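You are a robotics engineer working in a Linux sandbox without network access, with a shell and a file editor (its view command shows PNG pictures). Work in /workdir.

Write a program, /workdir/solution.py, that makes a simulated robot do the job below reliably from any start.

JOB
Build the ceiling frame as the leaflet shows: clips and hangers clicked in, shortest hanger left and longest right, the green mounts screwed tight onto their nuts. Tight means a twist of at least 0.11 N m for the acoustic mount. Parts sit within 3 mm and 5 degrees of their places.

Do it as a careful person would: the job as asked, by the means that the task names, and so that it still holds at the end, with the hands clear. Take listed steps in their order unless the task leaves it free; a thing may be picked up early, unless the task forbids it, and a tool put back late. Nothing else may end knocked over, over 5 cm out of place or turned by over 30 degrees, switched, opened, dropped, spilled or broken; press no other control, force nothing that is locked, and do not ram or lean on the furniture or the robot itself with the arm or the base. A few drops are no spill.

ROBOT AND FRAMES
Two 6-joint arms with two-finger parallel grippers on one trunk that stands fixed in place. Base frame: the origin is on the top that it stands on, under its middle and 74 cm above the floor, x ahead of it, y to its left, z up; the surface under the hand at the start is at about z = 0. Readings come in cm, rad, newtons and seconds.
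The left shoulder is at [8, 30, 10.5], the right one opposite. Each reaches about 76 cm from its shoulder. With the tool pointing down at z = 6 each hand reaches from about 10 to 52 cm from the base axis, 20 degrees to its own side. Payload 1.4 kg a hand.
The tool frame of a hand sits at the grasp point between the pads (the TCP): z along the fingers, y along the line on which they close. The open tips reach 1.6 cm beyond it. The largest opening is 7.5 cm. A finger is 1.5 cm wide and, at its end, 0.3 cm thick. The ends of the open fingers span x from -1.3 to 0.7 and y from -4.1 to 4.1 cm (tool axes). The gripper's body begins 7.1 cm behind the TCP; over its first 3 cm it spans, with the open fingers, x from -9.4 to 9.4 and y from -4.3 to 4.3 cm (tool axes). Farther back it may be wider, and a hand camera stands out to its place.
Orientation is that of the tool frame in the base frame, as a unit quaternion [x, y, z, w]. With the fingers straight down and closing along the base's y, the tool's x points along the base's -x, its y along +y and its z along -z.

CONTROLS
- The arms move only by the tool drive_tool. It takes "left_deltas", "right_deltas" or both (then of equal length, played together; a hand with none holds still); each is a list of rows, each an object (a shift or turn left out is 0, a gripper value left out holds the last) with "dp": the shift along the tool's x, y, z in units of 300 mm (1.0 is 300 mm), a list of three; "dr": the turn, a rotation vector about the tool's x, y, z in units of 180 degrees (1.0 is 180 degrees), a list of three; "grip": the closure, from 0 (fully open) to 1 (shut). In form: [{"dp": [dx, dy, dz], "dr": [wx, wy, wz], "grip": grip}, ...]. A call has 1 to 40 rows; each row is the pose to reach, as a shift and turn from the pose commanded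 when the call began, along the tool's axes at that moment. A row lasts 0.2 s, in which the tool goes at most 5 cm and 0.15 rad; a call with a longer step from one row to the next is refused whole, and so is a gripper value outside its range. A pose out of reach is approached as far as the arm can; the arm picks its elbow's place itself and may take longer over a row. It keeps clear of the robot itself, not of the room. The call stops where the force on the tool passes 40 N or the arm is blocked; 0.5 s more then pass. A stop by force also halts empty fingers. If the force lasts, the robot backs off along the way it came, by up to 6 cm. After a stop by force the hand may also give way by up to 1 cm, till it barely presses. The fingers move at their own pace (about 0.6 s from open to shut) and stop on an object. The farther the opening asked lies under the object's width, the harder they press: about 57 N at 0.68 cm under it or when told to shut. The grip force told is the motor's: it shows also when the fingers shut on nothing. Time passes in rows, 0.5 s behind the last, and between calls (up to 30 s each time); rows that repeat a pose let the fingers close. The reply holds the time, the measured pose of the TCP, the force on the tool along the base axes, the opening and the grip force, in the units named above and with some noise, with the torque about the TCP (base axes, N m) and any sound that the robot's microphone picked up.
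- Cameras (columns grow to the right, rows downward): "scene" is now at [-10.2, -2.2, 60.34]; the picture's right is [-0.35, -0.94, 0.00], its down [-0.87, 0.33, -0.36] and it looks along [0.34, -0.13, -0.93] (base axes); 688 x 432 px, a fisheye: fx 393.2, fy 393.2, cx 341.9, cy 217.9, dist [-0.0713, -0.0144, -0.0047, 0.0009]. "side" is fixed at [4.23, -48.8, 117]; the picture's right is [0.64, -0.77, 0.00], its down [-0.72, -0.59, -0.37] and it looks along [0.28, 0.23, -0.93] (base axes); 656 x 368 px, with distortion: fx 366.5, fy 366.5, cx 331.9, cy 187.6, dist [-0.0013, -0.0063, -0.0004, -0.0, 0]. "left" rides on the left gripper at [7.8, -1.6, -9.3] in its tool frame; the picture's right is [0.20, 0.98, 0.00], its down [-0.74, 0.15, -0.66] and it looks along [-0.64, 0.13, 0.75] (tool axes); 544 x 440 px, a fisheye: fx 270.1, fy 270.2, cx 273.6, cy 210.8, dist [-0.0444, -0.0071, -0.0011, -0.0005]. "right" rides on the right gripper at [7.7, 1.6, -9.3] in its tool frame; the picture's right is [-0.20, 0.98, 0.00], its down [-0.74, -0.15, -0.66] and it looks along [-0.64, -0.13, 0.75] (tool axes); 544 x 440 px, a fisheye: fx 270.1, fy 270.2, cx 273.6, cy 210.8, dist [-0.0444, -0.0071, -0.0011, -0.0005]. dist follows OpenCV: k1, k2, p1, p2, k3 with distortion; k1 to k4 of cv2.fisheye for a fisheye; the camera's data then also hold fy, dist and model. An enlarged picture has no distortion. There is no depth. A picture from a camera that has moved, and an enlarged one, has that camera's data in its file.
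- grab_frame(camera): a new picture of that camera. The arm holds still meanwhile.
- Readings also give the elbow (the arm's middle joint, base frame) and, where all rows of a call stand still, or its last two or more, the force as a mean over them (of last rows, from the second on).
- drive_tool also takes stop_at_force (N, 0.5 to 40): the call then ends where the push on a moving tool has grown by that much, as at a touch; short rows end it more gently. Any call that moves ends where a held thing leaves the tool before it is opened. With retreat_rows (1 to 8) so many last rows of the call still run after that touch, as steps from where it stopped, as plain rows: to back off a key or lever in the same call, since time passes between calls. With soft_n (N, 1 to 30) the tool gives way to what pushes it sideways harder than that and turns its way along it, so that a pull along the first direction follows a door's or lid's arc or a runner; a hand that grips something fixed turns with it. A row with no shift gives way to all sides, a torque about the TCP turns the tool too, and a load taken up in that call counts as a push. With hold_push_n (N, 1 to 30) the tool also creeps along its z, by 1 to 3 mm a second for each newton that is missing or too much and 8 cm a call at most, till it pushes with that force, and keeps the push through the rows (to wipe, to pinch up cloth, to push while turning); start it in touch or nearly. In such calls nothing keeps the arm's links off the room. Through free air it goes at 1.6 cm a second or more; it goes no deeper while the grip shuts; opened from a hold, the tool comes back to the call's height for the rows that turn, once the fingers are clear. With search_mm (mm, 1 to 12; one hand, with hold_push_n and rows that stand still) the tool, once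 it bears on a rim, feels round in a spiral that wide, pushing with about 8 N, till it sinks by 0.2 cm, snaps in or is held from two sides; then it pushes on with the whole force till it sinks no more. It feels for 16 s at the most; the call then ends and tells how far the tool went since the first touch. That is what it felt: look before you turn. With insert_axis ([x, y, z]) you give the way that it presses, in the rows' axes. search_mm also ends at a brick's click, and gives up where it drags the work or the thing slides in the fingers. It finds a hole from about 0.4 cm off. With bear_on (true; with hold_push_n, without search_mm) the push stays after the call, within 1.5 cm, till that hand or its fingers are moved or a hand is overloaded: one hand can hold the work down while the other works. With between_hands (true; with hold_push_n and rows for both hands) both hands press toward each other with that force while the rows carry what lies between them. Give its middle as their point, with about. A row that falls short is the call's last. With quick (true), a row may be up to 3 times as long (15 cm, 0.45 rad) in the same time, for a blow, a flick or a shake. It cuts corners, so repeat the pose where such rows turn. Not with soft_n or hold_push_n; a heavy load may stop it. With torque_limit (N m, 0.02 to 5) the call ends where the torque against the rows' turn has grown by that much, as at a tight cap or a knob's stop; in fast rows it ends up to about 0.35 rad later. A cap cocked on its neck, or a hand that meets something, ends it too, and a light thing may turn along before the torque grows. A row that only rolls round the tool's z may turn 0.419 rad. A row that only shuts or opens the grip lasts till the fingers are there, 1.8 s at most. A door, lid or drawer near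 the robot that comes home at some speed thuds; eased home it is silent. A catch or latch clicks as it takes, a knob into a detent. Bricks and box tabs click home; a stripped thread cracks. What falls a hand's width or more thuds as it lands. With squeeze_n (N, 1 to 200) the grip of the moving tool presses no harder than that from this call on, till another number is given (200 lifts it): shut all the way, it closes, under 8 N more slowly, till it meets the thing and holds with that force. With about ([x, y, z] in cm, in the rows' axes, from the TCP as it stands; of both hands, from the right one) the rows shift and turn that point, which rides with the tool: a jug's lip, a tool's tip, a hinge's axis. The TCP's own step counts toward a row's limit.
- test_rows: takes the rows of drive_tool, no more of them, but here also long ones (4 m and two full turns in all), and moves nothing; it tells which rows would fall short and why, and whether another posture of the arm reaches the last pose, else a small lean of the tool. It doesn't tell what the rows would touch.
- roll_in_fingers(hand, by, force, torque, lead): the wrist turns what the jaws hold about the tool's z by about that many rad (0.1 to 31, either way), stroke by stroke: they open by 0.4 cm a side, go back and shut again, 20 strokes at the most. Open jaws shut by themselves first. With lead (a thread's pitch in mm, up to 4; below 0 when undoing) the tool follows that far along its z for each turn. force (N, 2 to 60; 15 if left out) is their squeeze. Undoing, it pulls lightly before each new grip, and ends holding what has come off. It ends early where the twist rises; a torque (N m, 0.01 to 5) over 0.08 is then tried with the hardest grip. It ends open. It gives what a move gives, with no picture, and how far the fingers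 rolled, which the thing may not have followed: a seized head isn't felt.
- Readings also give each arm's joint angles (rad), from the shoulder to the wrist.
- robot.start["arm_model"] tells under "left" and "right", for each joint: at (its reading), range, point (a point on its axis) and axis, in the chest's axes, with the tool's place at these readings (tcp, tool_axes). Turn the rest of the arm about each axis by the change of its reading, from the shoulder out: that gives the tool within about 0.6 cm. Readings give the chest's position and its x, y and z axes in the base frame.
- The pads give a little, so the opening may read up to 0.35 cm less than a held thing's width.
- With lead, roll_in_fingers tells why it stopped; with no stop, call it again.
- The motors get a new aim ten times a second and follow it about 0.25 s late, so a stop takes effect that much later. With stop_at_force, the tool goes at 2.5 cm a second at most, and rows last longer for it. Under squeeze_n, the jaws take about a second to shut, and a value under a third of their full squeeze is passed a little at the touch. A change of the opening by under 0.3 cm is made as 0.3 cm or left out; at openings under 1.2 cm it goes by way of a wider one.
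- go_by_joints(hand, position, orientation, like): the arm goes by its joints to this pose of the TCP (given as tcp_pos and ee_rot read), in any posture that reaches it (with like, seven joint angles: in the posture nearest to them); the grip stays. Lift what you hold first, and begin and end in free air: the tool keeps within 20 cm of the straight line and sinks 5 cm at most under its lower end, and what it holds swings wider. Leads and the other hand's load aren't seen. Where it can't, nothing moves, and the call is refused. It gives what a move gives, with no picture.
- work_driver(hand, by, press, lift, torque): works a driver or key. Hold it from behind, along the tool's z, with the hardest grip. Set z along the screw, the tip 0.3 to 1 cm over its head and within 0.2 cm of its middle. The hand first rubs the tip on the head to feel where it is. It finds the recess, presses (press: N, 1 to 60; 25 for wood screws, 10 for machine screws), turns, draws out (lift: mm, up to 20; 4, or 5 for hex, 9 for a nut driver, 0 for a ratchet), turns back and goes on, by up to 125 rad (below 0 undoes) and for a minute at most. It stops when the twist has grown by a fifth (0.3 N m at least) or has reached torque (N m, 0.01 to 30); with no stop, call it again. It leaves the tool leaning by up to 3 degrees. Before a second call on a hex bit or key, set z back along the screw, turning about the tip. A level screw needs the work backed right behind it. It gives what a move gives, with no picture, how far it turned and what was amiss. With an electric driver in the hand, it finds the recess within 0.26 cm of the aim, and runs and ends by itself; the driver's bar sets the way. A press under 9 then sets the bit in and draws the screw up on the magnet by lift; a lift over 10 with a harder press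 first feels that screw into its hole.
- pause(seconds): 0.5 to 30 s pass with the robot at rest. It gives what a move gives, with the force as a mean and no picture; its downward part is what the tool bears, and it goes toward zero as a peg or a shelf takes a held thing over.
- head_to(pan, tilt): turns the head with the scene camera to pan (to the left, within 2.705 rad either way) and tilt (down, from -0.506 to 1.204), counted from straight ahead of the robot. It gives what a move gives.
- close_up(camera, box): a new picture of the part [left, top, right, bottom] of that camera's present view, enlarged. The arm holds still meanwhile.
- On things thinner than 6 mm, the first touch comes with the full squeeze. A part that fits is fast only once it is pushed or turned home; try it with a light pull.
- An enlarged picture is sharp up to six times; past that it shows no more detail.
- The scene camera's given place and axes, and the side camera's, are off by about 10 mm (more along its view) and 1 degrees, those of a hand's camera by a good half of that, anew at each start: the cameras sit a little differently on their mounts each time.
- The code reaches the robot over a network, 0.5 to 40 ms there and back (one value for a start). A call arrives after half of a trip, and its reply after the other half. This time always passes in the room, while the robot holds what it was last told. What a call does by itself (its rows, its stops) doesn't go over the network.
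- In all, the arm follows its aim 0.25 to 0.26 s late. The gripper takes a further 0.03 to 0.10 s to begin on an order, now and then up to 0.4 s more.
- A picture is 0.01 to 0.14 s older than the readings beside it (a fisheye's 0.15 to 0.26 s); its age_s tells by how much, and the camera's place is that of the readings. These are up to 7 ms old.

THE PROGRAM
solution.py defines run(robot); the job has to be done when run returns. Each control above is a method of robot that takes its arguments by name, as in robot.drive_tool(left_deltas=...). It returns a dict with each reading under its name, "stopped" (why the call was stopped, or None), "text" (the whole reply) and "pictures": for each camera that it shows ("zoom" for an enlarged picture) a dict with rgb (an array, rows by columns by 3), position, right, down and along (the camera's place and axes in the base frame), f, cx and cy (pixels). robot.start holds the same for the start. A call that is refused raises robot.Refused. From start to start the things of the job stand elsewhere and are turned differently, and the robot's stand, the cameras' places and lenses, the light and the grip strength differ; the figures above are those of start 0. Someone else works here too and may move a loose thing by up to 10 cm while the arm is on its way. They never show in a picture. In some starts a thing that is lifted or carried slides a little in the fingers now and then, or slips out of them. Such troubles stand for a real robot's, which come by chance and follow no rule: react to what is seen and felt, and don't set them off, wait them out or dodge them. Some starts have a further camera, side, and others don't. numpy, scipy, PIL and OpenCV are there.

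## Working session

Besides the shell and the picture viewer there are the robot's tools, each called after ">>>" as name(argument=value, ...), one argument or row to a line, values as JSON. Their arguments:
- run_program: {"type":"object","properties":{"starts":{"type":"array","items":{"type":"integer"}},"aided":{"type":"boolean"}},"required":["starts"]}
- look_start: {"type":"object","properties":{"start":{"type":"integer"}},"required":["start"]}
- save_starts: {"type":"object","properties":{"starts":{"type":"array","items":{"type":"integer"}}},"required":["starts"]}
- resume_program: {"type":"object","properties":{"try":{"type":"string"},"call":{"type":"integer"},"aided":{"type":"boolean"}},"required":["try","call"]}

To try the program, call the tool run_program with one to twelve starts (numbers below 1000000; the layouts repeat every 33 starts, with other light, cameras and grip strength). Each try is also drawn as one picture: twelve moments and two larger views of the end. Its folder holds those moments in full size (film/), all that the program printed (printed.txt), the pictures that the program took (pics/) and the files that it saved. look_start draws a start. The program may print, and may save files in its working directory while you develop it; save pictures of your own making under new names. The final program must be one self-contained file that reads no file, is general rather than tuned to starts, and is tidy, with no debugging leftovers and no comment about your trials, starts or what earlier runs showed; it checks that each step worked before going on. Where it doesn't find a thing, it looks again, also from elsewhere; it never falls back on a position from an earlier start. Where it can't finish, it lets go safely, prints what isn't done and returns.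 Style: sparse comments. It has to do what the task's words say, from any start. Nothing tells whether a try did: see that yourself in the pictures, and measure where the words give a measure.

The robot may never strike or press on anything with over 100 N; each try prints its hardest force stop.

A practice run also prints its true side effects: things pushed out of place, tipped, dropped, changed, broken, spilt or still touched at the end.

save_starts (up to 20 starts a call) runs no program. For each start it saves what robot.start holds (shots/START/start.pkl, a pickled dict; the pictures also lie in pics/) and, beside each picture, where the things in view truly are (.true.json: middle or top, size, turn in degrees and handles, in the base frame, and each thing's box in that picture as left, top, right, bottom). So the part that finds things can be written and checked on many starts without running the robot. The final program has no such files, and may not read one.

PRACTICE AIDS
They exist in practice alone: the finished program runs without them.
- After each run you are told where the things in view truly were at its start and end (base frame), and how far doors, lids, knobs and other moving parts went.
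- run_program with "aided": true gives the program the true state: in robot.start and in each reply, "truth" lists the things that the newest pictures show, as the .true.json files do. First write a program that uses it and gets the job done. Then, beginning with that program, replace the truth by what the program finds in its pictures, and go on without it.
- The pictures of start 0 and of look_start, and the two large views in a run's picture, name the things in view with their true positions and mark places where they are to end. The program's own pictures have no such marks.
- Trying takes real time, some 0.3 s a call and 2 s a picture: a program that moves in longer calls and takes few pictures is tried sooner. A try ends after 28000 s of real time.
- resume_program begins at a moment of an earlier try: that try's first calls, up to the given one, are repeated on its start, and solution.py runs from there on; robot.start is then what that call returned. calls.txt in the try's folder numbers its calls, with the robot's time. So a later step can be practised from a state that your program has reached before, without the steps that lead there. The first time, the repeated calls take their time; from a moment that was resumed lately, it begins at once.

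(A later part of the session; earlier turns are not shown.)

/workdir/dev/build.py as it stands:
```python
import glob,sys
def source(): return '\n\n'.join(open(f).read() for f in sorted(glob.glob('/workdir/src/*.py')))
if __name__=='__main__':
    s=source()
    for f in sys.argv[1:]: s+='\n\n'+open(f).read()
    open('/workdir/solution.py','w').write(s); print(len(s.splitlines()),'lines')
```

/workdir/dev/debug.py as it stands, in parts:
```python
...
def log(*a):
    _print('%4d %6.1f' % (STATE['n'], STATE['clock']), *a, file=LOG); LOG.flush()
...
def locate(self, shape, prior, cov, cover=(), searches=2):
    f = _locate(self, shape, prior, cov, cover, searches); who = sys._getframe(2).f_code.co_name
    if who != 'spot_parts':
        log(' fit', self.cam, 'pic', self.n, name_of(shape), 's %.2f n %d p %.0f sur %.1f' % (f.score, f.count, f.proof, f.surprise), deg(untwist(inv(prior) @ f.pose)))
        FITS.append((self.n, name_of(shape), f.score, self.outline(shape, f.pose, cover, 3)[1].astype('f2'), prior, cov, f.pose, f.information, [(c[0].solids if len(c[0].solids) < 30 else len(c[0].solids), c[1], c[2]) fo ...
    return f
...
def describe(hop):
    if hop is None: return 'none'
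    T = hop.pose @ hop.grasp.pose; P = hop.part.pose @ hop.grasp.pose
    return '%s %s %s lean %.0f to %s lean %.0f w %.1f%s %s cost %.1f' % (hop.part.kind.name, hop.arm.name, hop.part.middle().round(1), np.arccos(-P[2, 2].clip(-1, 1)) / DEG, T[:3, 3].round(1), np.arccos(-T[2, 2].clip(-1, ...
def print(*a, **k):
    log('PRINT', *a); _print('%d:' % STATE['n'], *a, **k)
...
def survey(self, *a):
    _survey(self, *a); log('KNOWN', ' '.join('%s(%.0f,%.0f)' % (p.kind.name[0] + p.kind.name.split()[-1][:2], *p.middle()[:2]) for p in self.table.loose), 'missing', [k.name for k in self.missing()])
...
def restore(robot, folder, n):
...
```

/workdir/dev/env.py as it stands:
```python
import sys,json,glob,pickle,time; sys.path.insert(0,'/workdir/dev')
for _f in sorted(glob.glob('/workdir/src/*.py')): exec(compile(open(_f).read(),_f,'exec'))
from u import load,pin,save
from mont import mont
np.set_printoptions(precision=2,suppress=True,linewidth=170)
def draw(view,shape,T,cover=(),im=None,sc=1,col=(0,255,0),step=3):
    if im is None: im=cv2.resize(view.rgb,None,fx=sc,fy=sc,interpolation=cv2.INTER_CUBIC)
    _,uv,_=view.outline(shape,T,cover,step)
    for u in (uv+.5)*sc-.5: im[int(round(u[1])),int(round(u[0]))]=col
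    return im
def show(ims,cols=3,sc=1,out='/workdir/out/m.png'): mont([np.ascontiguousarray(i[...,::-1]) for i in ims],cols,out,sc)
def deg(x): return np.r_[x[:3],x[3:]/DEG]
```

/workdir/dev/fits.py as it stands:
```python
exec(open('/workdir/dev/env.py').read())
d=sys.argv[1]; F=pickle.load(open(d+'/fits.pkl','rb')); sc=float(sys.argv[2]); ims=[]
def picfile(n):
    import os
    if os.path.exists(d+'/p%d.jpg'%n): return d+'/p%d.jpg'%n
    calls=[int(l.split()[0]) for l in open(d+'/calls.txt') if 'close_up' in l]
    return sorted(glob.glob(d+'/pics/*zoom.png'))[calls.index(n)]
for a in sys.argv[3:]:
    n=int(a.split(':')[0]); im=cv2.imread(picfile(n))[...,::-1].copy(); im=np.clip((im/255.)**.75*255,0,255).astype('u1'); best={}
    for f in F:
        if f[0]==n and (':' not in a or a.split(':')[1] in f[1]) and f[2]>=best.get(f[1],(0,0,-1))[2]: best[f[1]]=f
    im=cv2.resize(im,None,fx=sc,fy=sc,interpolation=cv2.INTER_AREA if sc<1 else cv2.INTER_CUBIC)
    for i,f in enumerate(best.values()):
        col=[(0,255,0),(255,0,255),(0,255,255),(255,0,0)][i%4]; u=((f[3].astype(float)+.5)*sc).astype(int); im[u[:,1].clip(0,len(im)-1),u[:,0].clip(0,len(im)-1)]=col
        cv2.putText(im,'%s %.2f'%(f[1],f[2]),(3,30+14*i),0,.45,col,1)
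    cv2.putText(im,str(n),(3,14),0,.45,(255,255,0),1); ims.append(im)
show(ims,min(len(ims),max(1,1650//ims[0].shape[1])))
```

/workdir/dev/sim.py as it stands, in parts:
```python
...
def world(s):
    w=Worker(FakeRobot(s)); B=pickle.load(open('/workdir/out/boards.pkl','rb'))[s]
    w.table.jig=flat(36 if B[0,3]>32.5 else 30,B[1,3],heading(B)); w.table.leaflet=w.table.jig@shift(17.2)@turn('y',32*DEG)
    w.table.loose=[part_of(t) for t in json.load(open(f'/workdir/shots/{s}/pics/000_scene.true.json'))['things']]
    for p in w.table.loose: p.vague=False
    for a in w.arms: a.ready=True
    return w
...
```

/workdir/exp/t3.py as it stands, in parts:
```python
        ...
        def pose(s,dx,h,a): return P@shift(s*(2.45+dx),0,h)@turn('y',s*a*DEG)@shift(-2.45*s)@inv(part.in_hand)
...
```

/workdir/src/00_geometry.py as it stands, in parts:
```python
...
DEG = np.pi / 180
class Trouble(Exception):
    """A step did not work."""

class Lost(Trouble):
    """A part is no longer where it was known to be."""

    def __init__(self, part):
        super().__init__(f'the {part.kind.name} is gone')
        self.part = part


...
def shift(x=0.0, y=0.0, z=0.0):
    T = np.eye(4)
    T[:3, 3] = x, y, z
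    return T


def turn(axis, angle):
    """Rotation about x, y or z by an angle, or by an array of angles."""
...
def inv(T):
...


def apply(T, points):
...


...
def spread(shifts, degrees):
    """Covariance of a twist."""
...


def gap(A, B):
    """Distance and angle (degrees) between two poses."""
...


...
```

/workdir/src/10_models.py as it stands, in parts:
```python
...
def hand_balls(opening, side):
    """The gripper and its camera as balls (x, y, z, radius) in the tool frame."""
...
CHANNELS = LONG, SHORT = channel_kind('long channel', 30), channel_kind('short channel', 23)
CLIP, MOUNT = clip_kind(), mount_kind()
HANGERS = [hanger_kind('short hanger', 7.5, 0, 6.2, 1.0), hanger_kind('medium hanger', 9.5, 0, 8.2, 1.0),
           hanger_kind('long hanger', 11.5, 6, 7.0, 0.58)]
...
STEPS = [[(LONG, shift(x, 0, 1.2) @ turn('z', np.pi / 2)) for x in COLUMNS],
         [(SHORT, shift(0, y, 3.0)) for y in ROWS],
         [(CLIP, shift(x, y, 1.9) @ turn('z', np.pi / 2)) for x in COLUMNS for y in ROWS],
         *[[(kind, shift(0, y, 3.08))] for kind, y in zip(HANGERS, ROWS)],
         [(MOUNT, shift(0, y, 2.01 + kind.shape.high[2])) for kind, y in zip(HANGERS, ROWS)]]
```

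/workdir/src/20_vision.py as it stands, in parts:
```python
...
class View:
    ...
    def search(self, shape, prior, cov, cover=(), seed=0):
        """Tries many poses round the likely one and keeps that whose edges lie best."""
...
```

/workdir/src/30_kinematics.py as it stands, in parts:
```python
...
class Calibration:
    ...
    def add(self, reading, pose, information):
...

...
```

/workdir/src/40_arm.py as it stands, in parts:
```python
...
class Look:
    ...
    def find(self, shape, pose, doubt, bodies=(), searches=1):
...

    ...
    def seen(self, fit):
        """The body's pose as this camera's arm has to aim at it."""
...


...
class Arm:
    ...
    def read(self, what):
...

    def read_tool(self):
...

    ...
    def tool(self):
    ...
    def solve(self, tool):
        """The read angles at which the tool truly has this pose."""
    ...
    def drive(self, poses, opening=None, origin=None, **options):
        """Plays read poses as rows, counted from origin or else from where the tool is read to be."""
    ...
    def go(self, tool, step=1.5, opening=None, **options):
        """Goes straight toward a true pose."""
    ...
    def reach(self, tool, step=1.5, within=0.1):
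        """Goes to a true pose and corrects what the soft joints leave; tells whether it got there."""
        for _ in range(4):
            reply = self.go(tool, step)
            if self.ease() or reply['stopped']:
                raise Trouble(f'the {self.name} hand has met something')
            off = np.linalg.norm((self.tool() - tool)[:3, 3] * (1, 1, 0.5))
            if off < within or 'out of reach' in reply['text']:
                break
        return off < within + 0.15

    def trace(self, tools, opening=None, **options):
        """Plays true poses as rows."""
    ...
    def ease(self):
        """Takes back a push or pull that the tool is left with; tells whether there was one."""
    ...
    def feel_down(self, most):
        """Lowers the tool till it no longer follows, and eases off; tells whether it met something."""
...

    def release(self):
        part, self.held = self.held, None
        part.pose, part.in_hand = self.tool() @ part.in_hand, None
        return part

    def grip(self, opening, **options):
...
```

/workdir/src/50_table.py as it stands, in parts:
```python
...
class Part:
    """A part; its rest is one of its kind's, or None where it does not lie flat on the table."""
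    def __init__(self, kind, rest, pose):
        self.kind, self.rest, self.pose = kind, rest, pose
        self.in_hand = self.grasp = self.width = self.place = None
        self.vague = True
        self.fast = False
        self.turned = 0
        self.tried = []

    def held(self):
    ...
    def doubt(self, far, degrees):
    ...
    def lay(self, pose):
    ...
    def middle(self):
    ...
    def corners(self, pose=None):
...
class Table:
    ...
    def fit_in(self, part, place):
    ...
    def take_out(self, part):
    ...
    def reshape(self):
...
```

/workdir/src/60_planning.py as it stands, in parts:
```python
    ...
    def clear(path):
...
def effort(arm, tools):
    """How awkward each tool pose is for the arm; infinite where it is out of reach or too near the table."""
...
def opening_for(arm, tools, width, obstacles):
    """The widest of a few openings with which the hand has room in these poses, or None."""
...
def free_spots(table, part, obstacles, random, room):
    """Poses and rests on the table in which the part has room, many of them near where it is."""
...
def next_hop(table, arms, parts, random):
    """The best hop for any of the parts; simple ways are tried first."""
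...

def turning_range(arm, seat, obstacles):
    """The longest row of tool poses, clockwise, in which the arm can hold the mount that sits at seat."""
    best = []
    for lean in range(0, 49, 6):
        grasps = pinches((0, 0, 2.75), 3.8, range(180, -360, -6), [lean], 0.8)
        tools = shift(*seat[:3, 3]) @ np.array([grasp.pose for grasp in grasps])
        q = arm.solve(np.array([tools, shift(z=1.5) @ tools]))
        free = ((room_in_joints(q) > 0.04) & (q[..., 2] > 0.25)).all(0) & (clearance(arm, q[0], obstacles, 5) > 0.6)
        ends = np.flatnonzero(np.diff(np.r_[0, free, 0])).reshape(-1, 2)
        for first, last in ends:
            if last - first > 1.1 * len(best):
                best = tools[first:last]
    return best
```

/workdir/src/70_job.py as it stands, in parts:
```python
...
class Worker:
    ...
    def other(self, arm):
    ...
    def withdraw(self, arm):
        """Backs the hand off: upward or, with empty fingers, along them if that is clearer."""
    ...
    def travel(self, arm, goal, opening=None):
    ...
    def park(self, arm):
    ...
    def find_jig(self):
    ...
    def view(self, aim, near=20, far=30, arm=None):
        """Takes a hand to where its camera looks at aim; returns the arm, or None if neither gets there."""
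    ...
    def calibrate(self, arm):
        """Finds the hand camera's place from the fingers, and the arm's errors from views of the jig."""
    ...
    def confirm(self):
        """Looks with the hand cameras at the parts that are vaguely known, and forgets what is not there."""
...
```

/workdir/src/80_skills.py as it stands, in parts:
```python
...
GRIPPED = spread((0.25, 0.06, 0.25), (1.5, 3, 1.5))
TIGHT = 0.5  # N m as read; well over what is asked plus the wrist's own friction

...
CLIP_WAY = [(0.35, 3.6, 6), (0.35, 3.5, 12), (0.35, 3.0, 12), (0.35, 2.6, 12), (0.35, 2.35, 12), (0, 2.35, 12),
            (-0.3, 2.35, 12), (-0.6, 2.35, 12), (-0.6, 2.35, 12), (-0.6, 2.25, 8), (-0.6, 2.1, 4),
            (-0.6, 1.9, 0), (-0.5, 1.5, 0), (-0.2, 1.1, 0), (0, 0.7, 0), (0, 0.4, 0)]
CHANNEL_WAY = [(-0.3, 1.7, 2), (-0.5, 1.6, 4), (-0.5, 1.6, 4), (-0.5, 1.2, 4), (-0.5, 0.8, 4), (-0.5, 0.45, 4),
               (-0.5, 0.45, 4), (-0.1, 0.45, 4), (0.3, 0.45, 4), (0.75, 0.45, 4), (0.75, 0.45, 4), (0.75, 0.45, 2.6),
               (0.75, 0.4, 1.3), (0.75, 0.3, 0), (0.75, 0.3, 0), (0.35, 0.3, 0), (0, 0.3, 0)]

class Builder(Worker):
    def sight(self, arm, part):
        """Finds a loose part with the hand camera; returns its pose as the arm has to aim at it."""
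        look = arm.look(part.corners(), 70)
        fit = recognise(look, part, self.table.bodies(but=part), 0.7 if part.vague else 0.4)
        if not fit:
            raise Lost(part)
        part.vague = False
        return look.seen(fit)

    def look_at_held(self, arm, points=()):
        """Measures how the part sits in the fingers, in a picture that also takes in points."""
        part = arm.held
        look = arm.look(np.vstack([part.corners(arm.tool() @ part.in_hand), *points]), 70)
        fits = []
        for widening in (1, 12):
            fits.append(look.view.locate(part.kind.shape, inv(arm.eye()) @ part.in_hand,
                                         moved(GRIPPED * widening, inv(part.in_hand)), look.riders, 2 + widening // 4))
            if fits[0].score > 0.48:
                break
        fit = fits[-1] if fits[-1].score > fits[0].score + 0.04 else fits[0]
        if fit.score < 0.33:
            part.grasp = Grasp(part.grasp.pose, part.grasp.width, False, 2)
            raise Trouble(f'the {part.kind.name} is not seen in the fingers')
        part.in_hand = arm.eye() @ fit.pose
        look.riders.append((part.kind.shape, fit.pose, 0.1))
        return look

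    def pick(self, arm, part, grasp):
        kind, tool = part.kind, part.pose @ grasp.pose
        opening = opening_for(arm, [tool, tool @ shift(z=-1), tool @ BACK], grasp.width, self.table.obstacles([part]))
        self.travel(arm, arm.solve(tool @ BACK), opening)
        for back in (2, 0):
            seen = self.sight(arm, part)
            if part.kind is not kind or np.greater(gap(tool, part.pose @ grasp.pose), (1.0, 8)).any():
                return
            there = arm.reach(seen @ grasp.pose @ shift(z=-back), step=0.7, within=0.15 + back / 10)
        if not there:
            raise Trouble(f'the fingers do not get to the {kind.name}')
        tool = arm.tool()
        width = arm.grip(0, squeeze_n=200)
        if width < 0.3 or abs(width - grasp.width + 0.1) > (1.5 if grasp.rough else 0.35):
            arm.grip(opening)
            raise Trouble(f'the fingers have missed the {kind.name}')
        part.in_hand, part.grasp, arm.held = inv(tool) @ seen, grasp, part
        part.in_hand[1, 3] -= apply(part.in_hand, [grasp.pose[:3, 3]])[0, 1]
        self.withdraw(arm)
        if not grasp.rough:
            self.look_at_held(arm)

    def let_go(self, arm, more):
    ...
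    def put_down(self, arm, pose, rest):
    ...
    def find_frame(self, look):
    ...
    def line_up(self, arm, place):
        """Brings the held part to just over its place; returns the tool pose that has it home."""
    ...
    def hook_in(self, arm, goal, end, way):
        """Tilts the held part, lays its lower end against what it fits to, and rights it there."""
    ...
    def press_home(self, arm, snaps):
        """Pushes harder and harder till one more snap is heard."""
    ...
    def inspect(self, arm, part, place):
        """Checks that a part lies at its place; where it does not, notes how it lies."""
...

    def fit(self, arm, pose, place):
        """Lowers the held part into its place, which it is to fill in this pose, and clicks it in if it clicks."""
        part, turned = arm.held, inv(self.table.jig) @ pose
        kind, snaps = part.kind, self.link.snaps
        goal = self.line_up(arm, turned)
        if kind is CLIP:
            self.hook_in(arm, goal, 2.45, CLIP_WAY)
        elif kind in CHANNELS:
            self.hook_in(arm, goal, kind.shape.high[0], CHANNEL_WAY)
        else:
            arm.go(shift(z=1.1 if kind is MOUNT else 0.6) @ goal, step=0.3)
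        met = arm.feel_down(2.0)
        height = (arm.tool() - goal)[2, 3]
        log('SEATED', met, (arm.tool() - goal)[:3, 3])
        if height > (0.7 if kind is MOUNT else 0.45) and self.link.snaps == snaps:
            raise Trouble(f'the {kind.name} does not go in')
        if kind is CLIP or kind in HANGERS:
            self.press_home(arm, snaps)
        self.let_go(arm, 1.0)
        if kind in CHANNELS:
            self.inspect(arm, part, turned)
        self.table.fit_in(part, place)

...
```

```bash
cd /workdir && python3 - <<'E'
def sub(f,a,b,n=1):
    s=open(f).read(); assert s.count(a)==1,(f,a,s.count(a)); open(f,'w').write(s.replace(a,b))
G='src/00_geometry.py'
sub(G,'''class Lost(Trouble):''','''class Blocked(Trouble):
    """The hand has met something on its way."""


class Lost(Trouble):''')
A='src/40_arm.py'
sub(A,"raise Trouble(f'the {self.name} hand has met something')","raise Blocked(f'the {self.name} hand has met something')")
T='src/50_table.py'
sub(T,"        self.fast = False\n","        self.lost = self.fast = False\n")
P='src/60_planning.py'
sub(P,'''def turning_range(''','''def spot_aside(table, arm, random):
    """The handiest free pose and rest for the held part, or else those that it came from."""
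    part, obstacles = arm.held, table.obstacles()
    spots = [(pose, rest) for pose, rest, _ in free_spots(table, part, obstacles, random, 3)
             if rest is part.rest or not part.grasp.rough]
    tools = np.reshape([pose for pose, _ in spots], (-1, 4, 4)) @ inv(part.in_hand)
    above = shift(z=2) @ tools @ shift(z=-1)
    cost = effort(arm, tools) + effort(arm, above)
    for i in np.argsort(cost)[:40]:
        if np.isfinite(cost[i]) and opening_for(arm, [tools[i], above[i]], part.width, obstacles):
            return spots[i]
    return part.pose, part.rest


def turning_range(''')
S='src/80_skills.py'
s=open(S).read()
i=s.index('    def sight('); j=s.index('    def look_at_held')
s=s[:i]+'''    def sight(self, arm, part):
        """Finds a loose part with the hand camera; returns its pose as the arm has to aim at it."""
        look, bodies = arm.look(part.corners(), 70), self.table.bodies(but=part)
        near, wide = (look.find(part.kind.shape, part.pose, part.doubt(far, 7 * far), bodies, searches)
                      for far, searches in ((0.4, 1), (1.1, 3)))
        fit = wide if wide.score > near.score + 0.03 else near
        if fit.score < 0.36 or fit.count < 60 or fit.proof < -4:
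            raise Lost(part)
        part.lay(fit.world)
        part.vague = False
        return look.seen(fit)

'''+s[j:]
i=s.index('    def fit(self'); 
s=s[:i]+'''    def seat(self, arm, turned):
        """Lowers the held part into its place and clicks it in if it clicks."""
        kind, snaps = arm.held.kind, self.link.snaps
        goal = self.line_up(arm, turned)
        if kind is CLIP:
            self.hook_in(arm, goal, 2.45, CLIP_WAY)
        elif kind in CHANNELS:
            self.hook_in(arm, goal, kind.shape.high[0], CHANNEL_WAY)
        else:
            arm.go(shift(z=1.1 if kind is MOUNT else 0.6) @ goal, step=0.3)
        arm.feel_down(2.0)
        log('SEATED', (arm.tool() - goal)[:3, 3])
        if kind is MOUNT and (arm.tool() - goal)[2, 3] > 0.7:
            arm.feel_round(goal)
            log('SEARCHED', (arm.tool() - goal)[:3, 3])
        if (arm.tool() - goal)[2, 3] > (0.7 if kind is MOUNT else 0.45) and self.link.snaps == snaps:
            raise Trouble(f'the {kind.name} does not go in')
        if kind is CLIP or kind in HANGERS:
            self.press_home(arm, snaps)

    def fit(self, arm, pose, place):
        """Puts the held part into a place, which it is to fill in this pose."""
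        part, turned = arm.held, inv(self.table.jig) @ pose
        try:
            self.seat(arm, turned)
        except Trouble as trouble:
            if part.kind is MOUNT and isinstance(trouble, Blocked):
                part.tried += [other for _, other in STEPS[-1] if other[2, 3] <= place[2, 3]]
            if arm.held:
                self.withdraw(arm)
            raise
        self.let_go(arm, 1.0)
        if part.kind in CHANNELS:
            self.inspect(arm, part, turned)
        self.table.fit_in(part, place)

    def find_on_rod(self, arm, part):
        """The axis of a mount as the arm has to aim at it, and the mount's height over its nut."""
        look = arm.look(part.corners(), 110)
        seat = self.find_frame(look) @ part.place
        fit = look.view.locate(MOUNT.shape, seat @ shift(z=0.2), spread(0.15, (0.3, 0.3, 0.01)), look.riders)
        if fit.score < 0.3:
            raise Trouble('the mount is not seen on its rod')
        log('MOUNT', arm.name, '%.2f' % fit.score, (inv(seat) @ fit.pose)[:3, 3], 'eye', inv(seat)[:3, 3])
        return shift(*look.seen(fit)[:3, 3]), (inv(seat) @ fit.pose)[2, 3]

    def tighten(self, arm, axis):
        """Turns on in small steps; tells whether the twist got high enough."""
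        for _ in range(20):
            arm.trace([axis @ turn('z', -1.5 * DEG) @ inv(axis) @ arm.tool()] * 4)
            if arm.read('wrist_torque')[2] > TIGHT:
                return True
        return False

    def screw_down(self, part):
        """Turns a mount down its rod, stroke by stroke, till it is tight or is found not to be on the thread."""
        table = self.table
        tools, arm = max(((turning_range(arm, part.pose, table.obstacles([part])), arm) for arm in self.arms),
                         key=lambda pair: len(pair[0]))
        if len(tools) < 6:
            raise Trouble('there is no room to turn the mount')
        self.prepare(arm)
        self.travel(arm, arm.solve(shift(z=1.5) @ tools[0] @ shift(z=-1.5)), 5.6)
        axis, height = self.find_on_rod(arm, part)
        shorter = any(place[2, 3] < part.place[2, 3] for _, place in table.undone())
        if height < 0.15 and shorter and not part.turned and not any(place is part.place for place in part.tried):
            return table.take_out(part)
        tools = shift(*(axis - part.pose)[:3, 3] - (0, 0, 0.15)) @ tools
        arm.reach(tools[0], step=0.7, within=0.2)
        stiff, stiff_strokes = False, 0
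        while not part.fast and part.turned < 7 * 360 and stiff_strokes < 8:
            if abs(arm.grip(0, squeeze_n=40 if stiff else 16) - 3.7) > 0.3:
                break
            if stiff:
                part.fast, stiff = self.tighten(arm, axis), False
                stiff_strokes += 1
            else:
                stiff = bool(arm.trace([*tools[1:], tools[-1]], torque_limit=0.15)['stopped'])
            at = gap(tools, arm.tool())[1].argmin()
            part.turned += 6 * at + 1
            arm.grip(4.9)
            if not part.fast:
                arm.trace([*tools[at::-1], tools[0]])
        log('TURNED', part.turned, part.fast)
        arm.grip(5.6, squeeze_n=200)
        self.withdraw(arm)
        if not part.fast:
            if part.turned >= 7 * 360:
                table.take_out(part)
            raise Trouble('the mount does not get tight')

    def prepare(self, arm):
        """Clears the way for an arm and calibrates it; tells whether plans made for it before still hold."""
        ready = arm.ready
        self.park(self.other(arm))
        self.calibrate(arm)
        return ready

    def refind(self, part):
        part.lost, part.vague = False, True
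        if part.rest is None:
            self.confirm()
        else:
            self.table.loose.remove(part)
        if part not in self.table.loose:
            self.survey(part.middle())

    def advance(self):
        """Does the next thing that the frame needs."""
        table = self.table
        for part in table.loose:
            if part.lost:
                return self.refind(part)
        for part in table.fitted:
            if not part.fast:
                return self.screw_down(part)
        kind = table.undone()[0][0]
        holder = next((arm for arm in self.arms if arm.held), None)
        parts = [holder.held] if holder else [part for part in table.loose if part.kind is kind]
        if not parts:
            for part in table.loose:
                part.vague |= part.kind in kind.family
            return self.survey()
        hop = next_hop(table, self.arms, [part for part in parts if part.rest is None] or parts, self.random)
        log('HOP', describe(hop))
        if hop is None and holder:
            return self.put_down(holder, *spot_aside(table, holder, self.random))
        if hop is None:
            parts[0].vague = True
            self.confirm()
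            raise Trouble(f'no way is found to bring the {kind.name} to its place')
        try:
            if hop.place is not None and holder:
                self.fit(holder, hop.pose, hop.place)
            elif holder:
                self.put_down(holder, hop.pose, hop.rest)
            elif self.prepare(hop.arm):
                self.pick(hop.arm, hop.part, hop.grasp)
        except Trouble:
            hop.arm.failed.append((hop.pose if holder else hop.part.pose) @ hop.grasp.pose)
            raise

    def finish(self):
        """Sets down what is still held and takes the hands clear."""
        for arm in self.arms:
            if arm.held:
                attempt(self.put_down, arm, *spot_aside(self.table, arm, self.random))
            attempt(self.park, arm)

    def build(self):
        self.find_jig()
        attempt(self.survey)
        tries = 0
        while (left := len(self.table.undone())) and tries < PATIENCE:
            attempt(self.advance)
            tries = tries + 1 if len(self.table.undone()) == left else 0
        self.finish()


def attempt(action, *arguments):
    try:
        action(*arguments)
    except Trouble as trouble:
        print('Setback:', trouble)


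def run(robot):
    builder = Builder(robot)
    attempt(builder.build)
    undone = [kind.name for kind, _ in builder.table.undone()]
    print('Not done: ' + ', '.join(undone) if undone else 'The ceiling frame is built.')
'''
open(S,'w').write(s)
sub(G,"        self.part = part\n","        part.lost = True\n")
sub(S,"TIGHT = 0.5 ","PATIENCE = 36\nTIGHT = 0.5 ")
sub(S,"""        kind, tool = part.kind, part.pose @ grasp.pose
""","""        kind, tool = part.kind, part.pose @ grasp.pose
""")
sub(S,"if part.kind is not kind or np.greater(gap(tool, part.pose @ grasp.pose), (1.0, 8)).any():","if np.greater(gap(tool, part.pose @ grasp.pose), (1.0, 8)).any():")
sub(S,"part.in_hand, part.grasp, arm.held = inv(tool) @ seen, grasp, part","part.in_hand, part.grasp, part.width, arm.held = inv(tool) @ seen, grasp, width, part")
sub(S,"""        if fit.score < 0.33:
            raise Lost(part)
        part.rest, part.pose = None, table.jig @ inv(frame) @ fit.pose
""","""        if fit.score < 0.33:
            raise Lost(part)
        part.pose = table.jig @ inv(frame) @ fit.pose
""")
sub(S,"""        self.let_go(arm, 1.0)
        if part.kind in CHANNELS:""","""        part.rest = None
        self.let_go(arm, 1.0)
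        if part.kind in CHANNELS:""")
sub(A,'''    def release(self):''','''    def feel_round(self, goal):
        """Feels for a hole, pushing straight down."""
        self.drive(np.array([self.read_tool()] * 2), hold_push_n=8, search_mm=4, insert_axis=(-goal[2, :3]).tolist())
        self.ease()

    def release(self):''')
E
python3 - <<'E'
import re
f='/workdir/dev/t_plan.py'
open(f,'w').write('''exec(open('/workdir/dev/sim.py').read())
def own(arm,T):
    b=hand_balls(5,arm.side)[[0,1,2,3,-11,-10,-1,-9,-7,-6,-4]]; m=apply(T,b[:,:3])
    return (np.linalg.norm(m[:,:2]-arm.base[:2,3],axis=-1)-b[:,3]+1.5*(np.arange(11)<7)).min()
for s in map(int,sys.argv[1:]):
    w=world(s); t=w.table; t0=time.time(); out=[]; turns=[]
    while t.undone():
        kind,place=t.undone()[0]
        cands=[p for p in t.loose if p.kind is kind]
        if not cands: break
        h=next_hop(t,w.arms,cands,w.random)
        if not h:
            p=cands[0]; out.append('FAIL(%s %s)'%(kind.name,p.middle()[:2].round())); t.fit_in(p,place); p.fast=True; continue
        seq=''; part=h.part
        for _ in range(6):
            T=h.pose@h.grasp.pose; o=own(h.arm,h.part.pose@h.grasp.pose)
            seq+='%s%d'%(h.arm.name[0].upper(),np.arccos(-T[2,2])/DEG+.5)+'r'*h.grasp.rough+'o'*(h.grasp.price>0 and not h.grasp.rough)+('!%.0f'%o)*bool(o<8.5)
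            if h.place is not None: break
            h.part.rest,h.part.pose=h.rest,h.pose; h=next_hop(t,w.arms,[h.part],w.random)
            if h is None: break
        if h is None or h.place is None: out.append('LOST '+kind.name+seq); t.fit_in(part,place); part.fast=True; continue
        if len(seq)>3: out.append(kind.name[0]+kind.name.split()[-1][0]+':'+seq)
        t.fit_in(h.part,h.place); part.fast=True
    for k,place in STEPS[-1]:
        for p in [p for p in t.fitted if p.kind is MOUNT]: t.fitted.remove(p)
        for _,o in STEPS[-1]:
            if o is not place: p=Part(MOUNT,None,t.jig@o); t.fitted.append(p)
        turns.append(max(6*len(turning_range(a,t.jig@place,t.obstacles())) for a in w.arms))
    print(s,int(t.jig[1,3]),' '.join(out),turns,'%.0fs'%(time.time()-t0),flush=True)
''')
E
cd /workdir; (python3 dev/t_plan.py $(seq 0 2 32) > /tmp/p0.txt 2>&1 & python3 dev/t_plan.py $(seq 1 2 31) > /tmp/p1.txt 2>&1; wait); sort -n /tmp/p0.txt /tmp/p1.txt
```

```text
0 -16 sc:L0R8 sh:L52R12 mh:L18L52R12 lh:L68!7R12 mm:L32R16 [168, 150, 150] 3s
1 12 cc:R0L0 cc:R0L6 cc:R18L6 sh:L52L6 mh:L24rL52L12 lh:L4L60L24 mm:L24L16 [246, 150, 138] 6s
2 0 cc:R18L12 sh:L2L52L12 mh:L0rL52R18 lh:L60R12 [216, 132, 132] 4s
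3 -11 sh:L2L52R12 mh:L18L52R12 lh:L68R12 mm:L0R16 [150, 150, 150] 4s
4 -16 sc:L0R8 cc:R36R12 sh:L8rL52R12 mh:L24rL52R12 lh:L12L60R12 mm:L32R16 mm:L32R16 [168, 156, 150] 6s
5 24 cc:R0L6 cc:R6L6 cc:R12L0 cc:R12L6 sh:L42R52L6 mh:L40rR52L12 lh:L20R60L12 mm:L49rL16 [246, 180, 150] 8s
6 -17 sc:L0R0 sc:L0R0 sh:L68R12 mh:L52R12 lh:L20L60R12 mm:L24R16 [168, 162, 150] 3s
7 4 cc:R24L6 sh:L8rL52L6 mh:L52L18 lh:L0rL60R18 [240, 150, 132] 4s
8 23 cc:R0L6 cc:R6L6 cc:R12L6 cc:R12L6 sh:L40rR52L6 mh:L48rR52L12 lh:L60L12 [246, 180, 138] 8s
9 -16 sc:L0R8 sh:L2L52R12 mh:L18L52R12 lh:L68R12 mm:L24R16 [168, 150, 150] 4s
10 -15 cc:R30R12 sh:L68R12 mh:L76R12 lh:L60R12 [168, 150, 150] 3s
11 -1 sh:L52L6 mh:L8rL52R12 lh:L68R12 mm:L24L16 [246, 150, 150] 4s
12 23 lc:R16L0 cc:R0L6 cc:R6L6 cc:R6L6 sh:L26R52L6 mh:L32rR52L12 lh:L60L12 [246, 186, 138] 6s
13 -27 sh:L52R6 mh:L52R12 lh:L60R12 mm:R32R16 mm:L48R16 [246, 186, 150] 3s
14 -8 sh:L68L12 mh:L52R12 lh:L0rL60R12 mm:L0R16 [162, 138, 144] 4s
15 -16 lc:R40R0 sc:L0R8 sh:L52R12 mh:L16rL52R12 lh:L60R12 mm:L8R16 mm:L40R16 [156, 162, 150] 5s
16 23 cc:R6L6 cc:R6L6 cc:R6L6 cc:R42L6 sh:L32rR52L6 mh:L18R52L12 lh:L60L12 [246, 186, 138] 7s
17 12 lc:R0L0 cc:R6L6 cc:R0L6 cc:R0L6 sh:L10R52L6 mh:L32rL52L12 lh:L68L24 mm:L40L16 [246, 150, 138] 7s
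18 -16 sc:L0R8 cc:R48R12 sh:L2L52R12 mh:L16rL52R12 lh:L60R12 [168, 150, 150] 5s
19 -26 cc:R54R6 sh:L68R6 mh:L24rL52R12 lh:L60R12 mm:R0R16 mm:L32R16 [246, 186, 150] 4s
20 -28 lc:R0rR0 cc:R52rR6 sh:L60R6 mh:L52R12 lh:L68R12 mm:L16R16 [246, 186, 144] 5s
21 -25 cc:R42R6 cc:R54R6 sh:L52R6 mh:L18R52R12 lh:R44L60R12 mm:L24R16 [246, 180, 144] 5s
22 -6 cc:R24L18 sh:L2L52L12 mh:L76R12 lh:L0rL60R12 mm:L0R16 mm:L16R16 [150, 144, 138] 5s
23 -16 sc:L0R8 sh:L2L52R12 mh:L52R12 lh:L0rL60R12 mm:L0R16 [168, 156, 150] 5s
24 25 cc:R0L6 cc:R0L6 cc:R30L6 sh:L16rL52L6 mh:L34R52L12 lh:L4R60L12 mm:L55rL16 [246, 180, 132] 8s
25 -6 sh:L2L52L12 mh:L8rL52R12 lh:L0rL60R12 mm:L0R16 [150, 144, 138] 6s
26 -8 sc:L8R8 sh:L52L12 mh:L16rL52R12 lh:L68!6R12 mm:L24R16 [150, 138, 144] 5s
27 -17 sc:L0R8 sh:L2L52R12 mh:L10L52R12 lh:L68R12 mm:L16R16 mm:L32R16 [174, 162, 150] 4s
28 12 lc:R0L0 cc:R0L6 cc:R0L6 cc:R18L6 sh:L16rL52L6 mh:L32rL52L12 lh:L4L60L24 mm:L40L16 [246, 150, 138] 8s
29 9 cc:R0L0 cc:R0L12 sh:L10L52L6 mh:L52L12 lh:L0rL60R18 [246, 174, 144] 6s
30 23 cc:R6L6 cc:R12L6 sh:L2R52L6 mh:L42R52L12 lh:L36R60L12 [246, 180, 138] 5s
31 23 cc:R0L6 cc:R18L6 cc:R30L6 sh:L34R52L6 mh:L68L12 lh:L16rR68L12 [246, 180, 138] 6s
32 -6 cc:R42L18 sh:L0rL52L12 mh:L10L52R12 lh:L68R12 mm:L24R16 [150, 144, 138] 5s
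```

```bash
cd /workdir && cat > exp/t9.py <<'E'
def _run(robot):
    w,_=restore(robot,'029_start0',785)
    for p in w.table.loose+w.table.fitted: p.lost=False; p.turned=0; p.tried=[]; p.width=None
    w.table.reshape()
    for _ in range(40):
        if not w.table.undone(): break
        attempt(w.advance)
    w.finish(); print('left',len(w.table.undone()))
E
python3 dev/build.py dev/debug.py exp/t9.py && python3 -c "import ast;ast.parse(open('solution.py').read())"
```

```text
1908 lines
```

>>> resume_program(
  try="029_start0",
  call=785,
)

```text
start 0: the program ran to its end; ended at 3959 s after 2204 calls; force stops 0; side effects: none; picture: runs/033_start0/film.png
truly, at the start (base frame, cm): long channel middle [33.3, -37.6, 0.9], turned 177.0 degrees; long channel middle [24.8, -46.5, 0.9], turned -3.0 degrees; short channel middle [30.0, 5.6, 0.9], turned -5.0 degrees; short channel middle [33.1, 14.6, 0.9], turned -3.0 degrees; short channel middle [25.9, 25.4, 0.9], turned -2.0 degrees; saddle clip middle [15.7, -60.3, 1.6], turned -174.0 degrees; saddle clip middle [24.7, -71.5, 1.6], turned -103.0 degrees; saddle clip middle [30.1, -55.8, 1.6], turned -113.0 degrees; saddle clip middle [32.9, -70.3, 1.6], turned 54.0 degrees; saddle clip middle [51.2, -61.1, 1.6], turned 5.0 degrees; saddle clip middle [55.6, -70.0, 1.6], turned -142.0 degrees; short hanger middle [33.0, 35.4, 1.3], turned 150.0 degrees; medium hanger middle [51.3, 27.1, 1.3], turned 9.0 degrees; long hanger middle [20.1, 35.8, 1.0], turned 151.0 degrees; acoustic mount middle [55.7, 8.6, 1.5], turned -62.0 degrees; acoustic mount middle [48.6, 10.0, 1.5], turned -17.0 degrees
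truly, at the end (base frame, cm): long channel middle [43.1, -17.0, 2.1], turned -90.0 degrees; long channel middle [28.8, -17.0, 2.1], turned 90.0 degrees; short channel middle [36.0, -27.5, 3.9], turned 0.0 degrees; short channel middle [36.0, -6.4, 3.9], turned 0.0 degrees; short channel middle [36.0, -17.0, 3.9], turned 180.0 degrees; saddle clip middle [28.8, -17.0, 3.5], turned -90.0 degrees; saddle clip middle [28.8, -6.5, 3.5], turned -89.0 degrees; saddle clip middle [28.8, -27.5, 3.5], turned -89.0 degrees; saddle clip middle [43.2, -27.5, 3.5], turned 90.0 degrees; saddle clip middle [43.1, -17.0, 3.5], turned 90.0 degrees; saddle clip middle [43.1, -6.5, 3.5], turned -90.0 degrees; short hanger middle [36.0, -6.4, 7.0], turned 0.0 degrees; medium hanger middle [36.0, -17.0, 8.0], turned 0.0 degrees; long hanger middle [36.0, -27.5, 9.0], turned 0.0 degrees; acoustic mount middle [52.8, 4.9, 1.7], turned -40.0 degrees; acoustic mount middle [36.0, -17.0, 13.0], turned -16.0 degrees
913: Setback: the mount is gone
2989: left 1
real 3419 s, cpu 201 s
```

```bash
cd /workdir; grep -n "HOP\|PRINT\|MOUNT\|TURNED\|SEATED\|SEARCHED\|KNOWN" runs/033_start0/log.txt | cut -c1-170 | head -50
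```

```text
1: 786 1015.3 HOP mount right [49.5 10.9  1.5] lean 32 to [ 37.  -26.7  16.9] lean 32 w 3.8 PLACE cost 4.5
13: 795 1026.5 HOP mount right [49.6 11.2  1.5] lean 32 to [ 37.  -26.7  16.9] lean 32 w 3.8 PLACE cost 3.6
38: 810 1043.7 SEATED [-0.06  0.04  0.99]
40: 811 1047.4 SEARCHED [-0.02  0.04 -0.03]
47: 816 1053.8 MOUNT right 0.61 [-0.03 -0.1   0.09] eye [ -5.27 -11.54  11.73]
48: 817 1056.8 HOP mount right [ 37.3 -26.5  15. ] lean 16 to [ 37.1 -16.   15. ] lean 16 w 3.8 PLACE cost 3.3
61: 827 1068.5 HOP mount right [ 37.4 -26.5  15.1] lean 16 to [ 37.1 -16.   15. ] lean 16 w 3.8 PLACE cost 3.0
86: 842 1083.7 SEATED [0.02 0.03 0.37]
93: 847 1091.2 MOUNT right 0.59 [ 0.11 -0.02  0.54] eye [-0.65 -9.59 14.98]
146: 899 1257.0 TURNED 1469 True
149: 902 1260.5 HOP mount right [56.5  9.6  1.5] lean 40 to [ 36.9 -26.8  16.9] lean 40 w 3.8 PLACE cost 5.5
163: 912 1272.9 HOP mount right [56.9  9.9  1.5] lean 40 to [ 36.9 -26.8  16.9] lean 40 w 3.8 PLACE cost 4.0
167: 913 1275.2 PRINT Setback: the mount is gone
205: 984 1375.1 KNOWN mmo(53,20) missing ['mount']
206: 985 1376.5 HOP mount left [53.  19.6  1.5] lean 16 to [20.4  8.7  3.5] lean 16 w 3.8 spot cost 6.1
220: 996 1392.3 HOP mount left [52.7 19.9  1.5] lean 16 to [28.3  9.3  3.5] lean 16 w 3.8 spot cost 6.0
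235:1009 1406.7 HOP mount right [28.4  9.   1.5] lean 16 to [ 37.1 -26.5  17. ] lean 16 w 3.8 PLACE cost 3.3
251:1022 1425.3 HOP mount right [28.8  8.9  1.5] lean 16 to [ 37.1 -26.5  17. ] lean 16 w 3.8 PLACE cost 3.1
279:1040 1444.7 SEATED [ 0.01 -0.07  0.43]
286:1045 1451.3 MOUNT right 0.64 [-0.02 -0.1   0.54] eye [ -4.91 -10.94  11.83]
340:1098 1615.1 TURNED 1464 True
382:1171 1706.2 KNOWN  missing ['mount']
422:1243 1792.9 KNOWN  missing ['mount']
461:1314 1882.7 KNOWN  missing ['mount']
503:1387 1971.9 KNOWN  missing ['mount']
543:1458 2060.3 KNOWN  missing ['mount']
582:1529 2154.3 KNOWN  missing ['mount']
620:1599 2245.1 KNOWN  missing ['mount']
665:1675 2332.1 KNOWN  missing ['mount']
707:1749 2424.4 KNOWN  missing ['mount']
744:1817 2513.5 KNOWN  missing ['mount']
786:1890 2602.2 KNOWN  missing ['mount']
827:1963 2694.7 KNOWN  missing ['mount']
871:2039 2786.4 KNOWN  missing ['mount']
915:2115 2876.5 KNOWN  missing ['mount']
963:2194 2966.3 KNOWN  missing ['mount']
1008:2270 3056.6 KNOWN  missing ['mount']
1049:2342 3145.8 KNOWN  missing ['mount']
1082:2407 3232.2 KNOWN  missing ['mount']
1123:2479 3322.9 KNOWN  missing ['mount']
1167:2555 3413.4 KNOWN  missing ['mount']
1206:2625 3502.0 KNOWN  missing ['mount']
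1244:2694 3593.9 KNOWN  missing ['mount']
1287:2769 3686.0 KNOWN  missing ['mount']
1329:2842 3774.3 KNOWN  missing ['mount']
1373:2917 3864.3 KNOWN  missing ['mount']
1413:2988 3955.3 KNOWN  missing ['mount']
1415:2989 3959.3 PRINT left 1
```

```bash
cd /workdir && sed -n 149,168p runs/033_start0/log.txt | cut -c1-330; python3 dev/fits.py runs/033_start0 0.6 904 911 >/dev/null; ls runs/033_start0/p91*.jpg
```

```text
 902 1260.5 HOP mount right [56.5  9.6  1.5] lean 40 to [ 36.9 -26.8  16.9] lean 40 w 3.8 PLACE cost 5.5
 902 1260.5 > pick right mount 
 903 1263.5  . drive r 12  [53.05  6.87  6.82] F [-3.7 -2.6 -0.1] M [-0.02  0.01  0.03] w 5.99 0.1 
 904 1263.5  fit right pic 904 mount s 0.55 n 229 p 68 sur 1.6 [ 0.29  0.38 -0.1   0.41 -0.28  0.31]
 904 1263.5  fit right pic 904 mount s 0.56 n 222 p 69 sur 1.3 [ 0.3   0.4  -0.11  0.51 -0.26 -2.73]
 905 1265.4  . drive r 5  [54.3   8.13  4.96] F [-2.5 -1.9  0. ] M [-0.01  0.01  0.02] w 5.99 0.1 
 906 1265.4  fit right pic 906 mount s 0.51 n 276 p 73 sur 0.8 [ 0.09  0.01  0.03  0.26 -0.47  1.26]
 906 1265.4  fit right pic 906 mount s 0.52 n 276 p 74 sur 1.7 [ -0.05  -0.04   0.06   0.31  -0.18 -12.38]
 907 1267.2  . drive r 4  [55.55  8.98  3.71] F [-3.8 -2.9 -0.5] M [ 0.01 -0.01 -0.03] w 5.99 0.1 
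 908 1268.1  . drive r 2  [55.49  8.89  3.65] F [-0.2  0.7  0.7] M [ 0.   -0.01  0.  ] w 5.99 0.0 
 909 1269.8  . drive r 2 {'squeeze_n': 200} [55.44  8.97  3.61] F [2.3 1.8 0.4] M [0.02 0.02 0.  ] w 3.67 56.1 
 910 1271.3  . drive r 5  [55.32  8.7   7.15] F [ 1.9  2.5 -0.6] M [-0.01  0.02 -0.02] w 3.67 56.5 
 911 1271.3  fit right pic 911 mount s 0.46 n 302 p 65 sur 0.6 [ 0.09  0.08 -0.    0.07  0.05  0.32]
 911 1271.3  fit right pic 911 mount s 0.48 n 302 p 70 sur 1.4 [ 0.08  0.07  0.    0.04  0.05 -6.95]
 912 1272.9 HOP mount right [56.9  9.9  1.5] lean 40 to [ 36.9 -26.8  16.9] lean 40 w 3.8 PLACE cost 4.0
 912 1272.9 > fit right  
 913 1275.2  . drive r 15  [55.72 -1.59 19.33] F [2.3 1.6 1.6] M [-0.03  0.03 -0.02] w 0.0 44.2 stopped in row 5 (right hand): the held thing left the tool; the commanded pose is now the measured one
 913 1275.2 ! trouble in fit the mount is gone
 913 1275.2 PRINT Setback: the mount is gone
 914 1276.2 > survey 
runs/033_start0/p911.jpg
runs/033_start0/p916.jpg
runs/033_start0/p919.jpg
```

```bash
cd /workdir && python3 - <<'E'
import re,glob,numpy as np
for f in sorted(glob.glob('runs/0[23]*/log.txt')):
    L=open(f).read().split('\n'); held=False; picks=0; out=[]; first=False; seen=set()
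    for l in L:
        if "'squeeze_n': 200" in l and float(re.search(r' w ([\d.]+)',l).group(1))<5.5: held=True; picks+=1; first=True; name=None
        m=re.search(r'fit (left|right) pic (\d+) (.*?) s ([\d.]+) n (\d+).*\[(.*)\]',l)
        if 'SEATED' in l or 'DOWN' in l or 'gone' in l: held=False
        if 'left the tool' in l: out.append('SLIP@'+l[:5])
        if m and held and m.group(3)!='frame' and m.group(2) not in seen:
            seen.add(m.group(2)); x=np.array(list(map(float,m.group(6).split())))
            if 'mount' in m.group(3): x[5]=0
            if not first and (np.linalg.norm(x[:3])>0.3 or np.linalg.norm(x[3:])>3): out.append('%s@%s %s'%(m.group(3),m.group(2),x.round(1)))
            first=False
    if picks>1: print(f[5:-8],picks,out[:6])
E
```

```text
029_start0 22 ['long channel@159 [ 0.1 -0.1 -0.1 -3.3  0.5 -0. ]', 'long channel@191 [-0.2  0.1 -0.1  4.  -0.3 -0. ]', 'medium hanger@603 [ 0.4 -0.   0.  -0.4 -2.5  0.8]']
029_start21 26 []
029_start3 14 ['short hanger@525 [-0.5  0.  -0.2  0.6  0.5 -0.7]']
031_start0 3 ['mount@796 [ 0.3  0.2 -0.1  0.3 -0.4  0. ]', 'mount@817 [-0.3 -0.2  0.1 -0.1  0.3  0. ]']
032_start0 4 ['mount@798 [ 0.3  0.2 -0.   0.2 -0.4  0. ]', 'mount@825 [-0.4 -0.2  0.1 -0.1  0.3  0. ]', 'mount@855 [ 0.3  0.2 -0.1  0.1 -0.3  0. ]', 'mount@872 [-0.4 -0.2  0.1 -1.5  2.8  0. ]', 'mount@877 [-0.  -0.2 -0.3 -0.1 -1.2  0. ]', 'mount@879 [-0.4  0.1 -0.3 -0.2  0.2  0. ]']
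033_start0 5 ['SLIP@ 913 ']
```

```bash
cd /workdir && python3 - <<'E'
import cv2,numpy as np
ims=[cv2.resize(cv2.imread(f'runs/033_start0/p{n}.jpg'),(520,520)) for n in (916,919)]
cv2.imwrite('out/m.png',np.hstack(ims))
E
```

```text
(no output)
```

View /workdir/out/m.png

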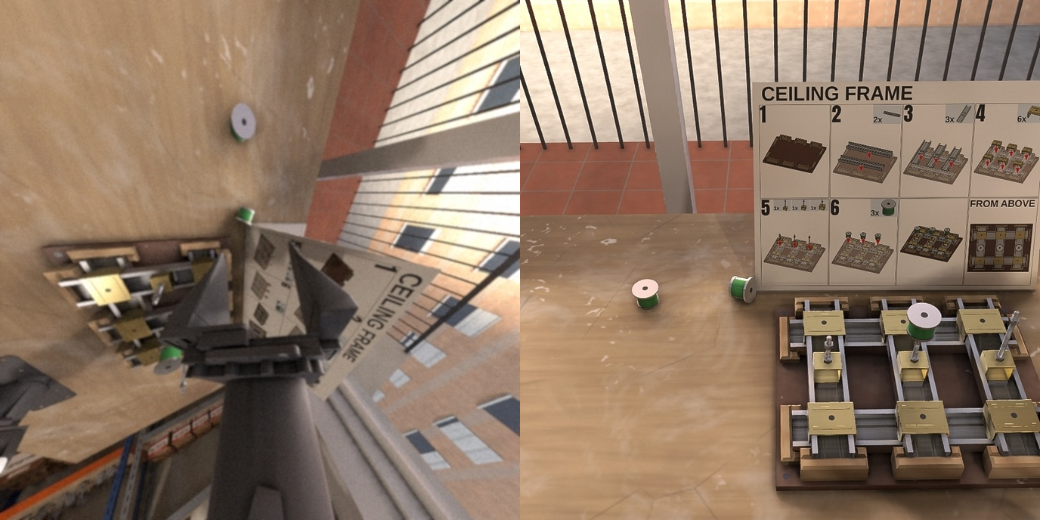

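```bash
cd /workdir && python3 - <<'E'
def sub(f,a,b,n=1):
    s=open(f).read(); assert s.count(a)==1,(f,a,s.count(a)); open(f,'w').write(s.replace(a,b))
S='src/80_skills.py'
sub(S,"""        tries = 0
        while (left := len(self.table.undone())) and tries < PATIENCE:
            attempt(self.advance)
            tries = tries + 1 if len(self.table.undone()) == left else 0
""","""        while (left := len(self.table.undone())) and self.patience > 0:
            attempt(self.advance)
            self.patience = PATIENCE if len(self.table.undone()) < left else self.patience - 1
""")
sub(S,"""                part.vague |= part.kind in kind.family
""","""                part.vague |= part.kind in kind.family
            self.patience -= PATIENCE // 3
""")
sub(S,"class Builder(Worker):\n","class Builder(Worker):\n    patience = PATIENCE\n\n")
E
python3 dev/build.py dev/debug.py
```

```text
1900 lines
```

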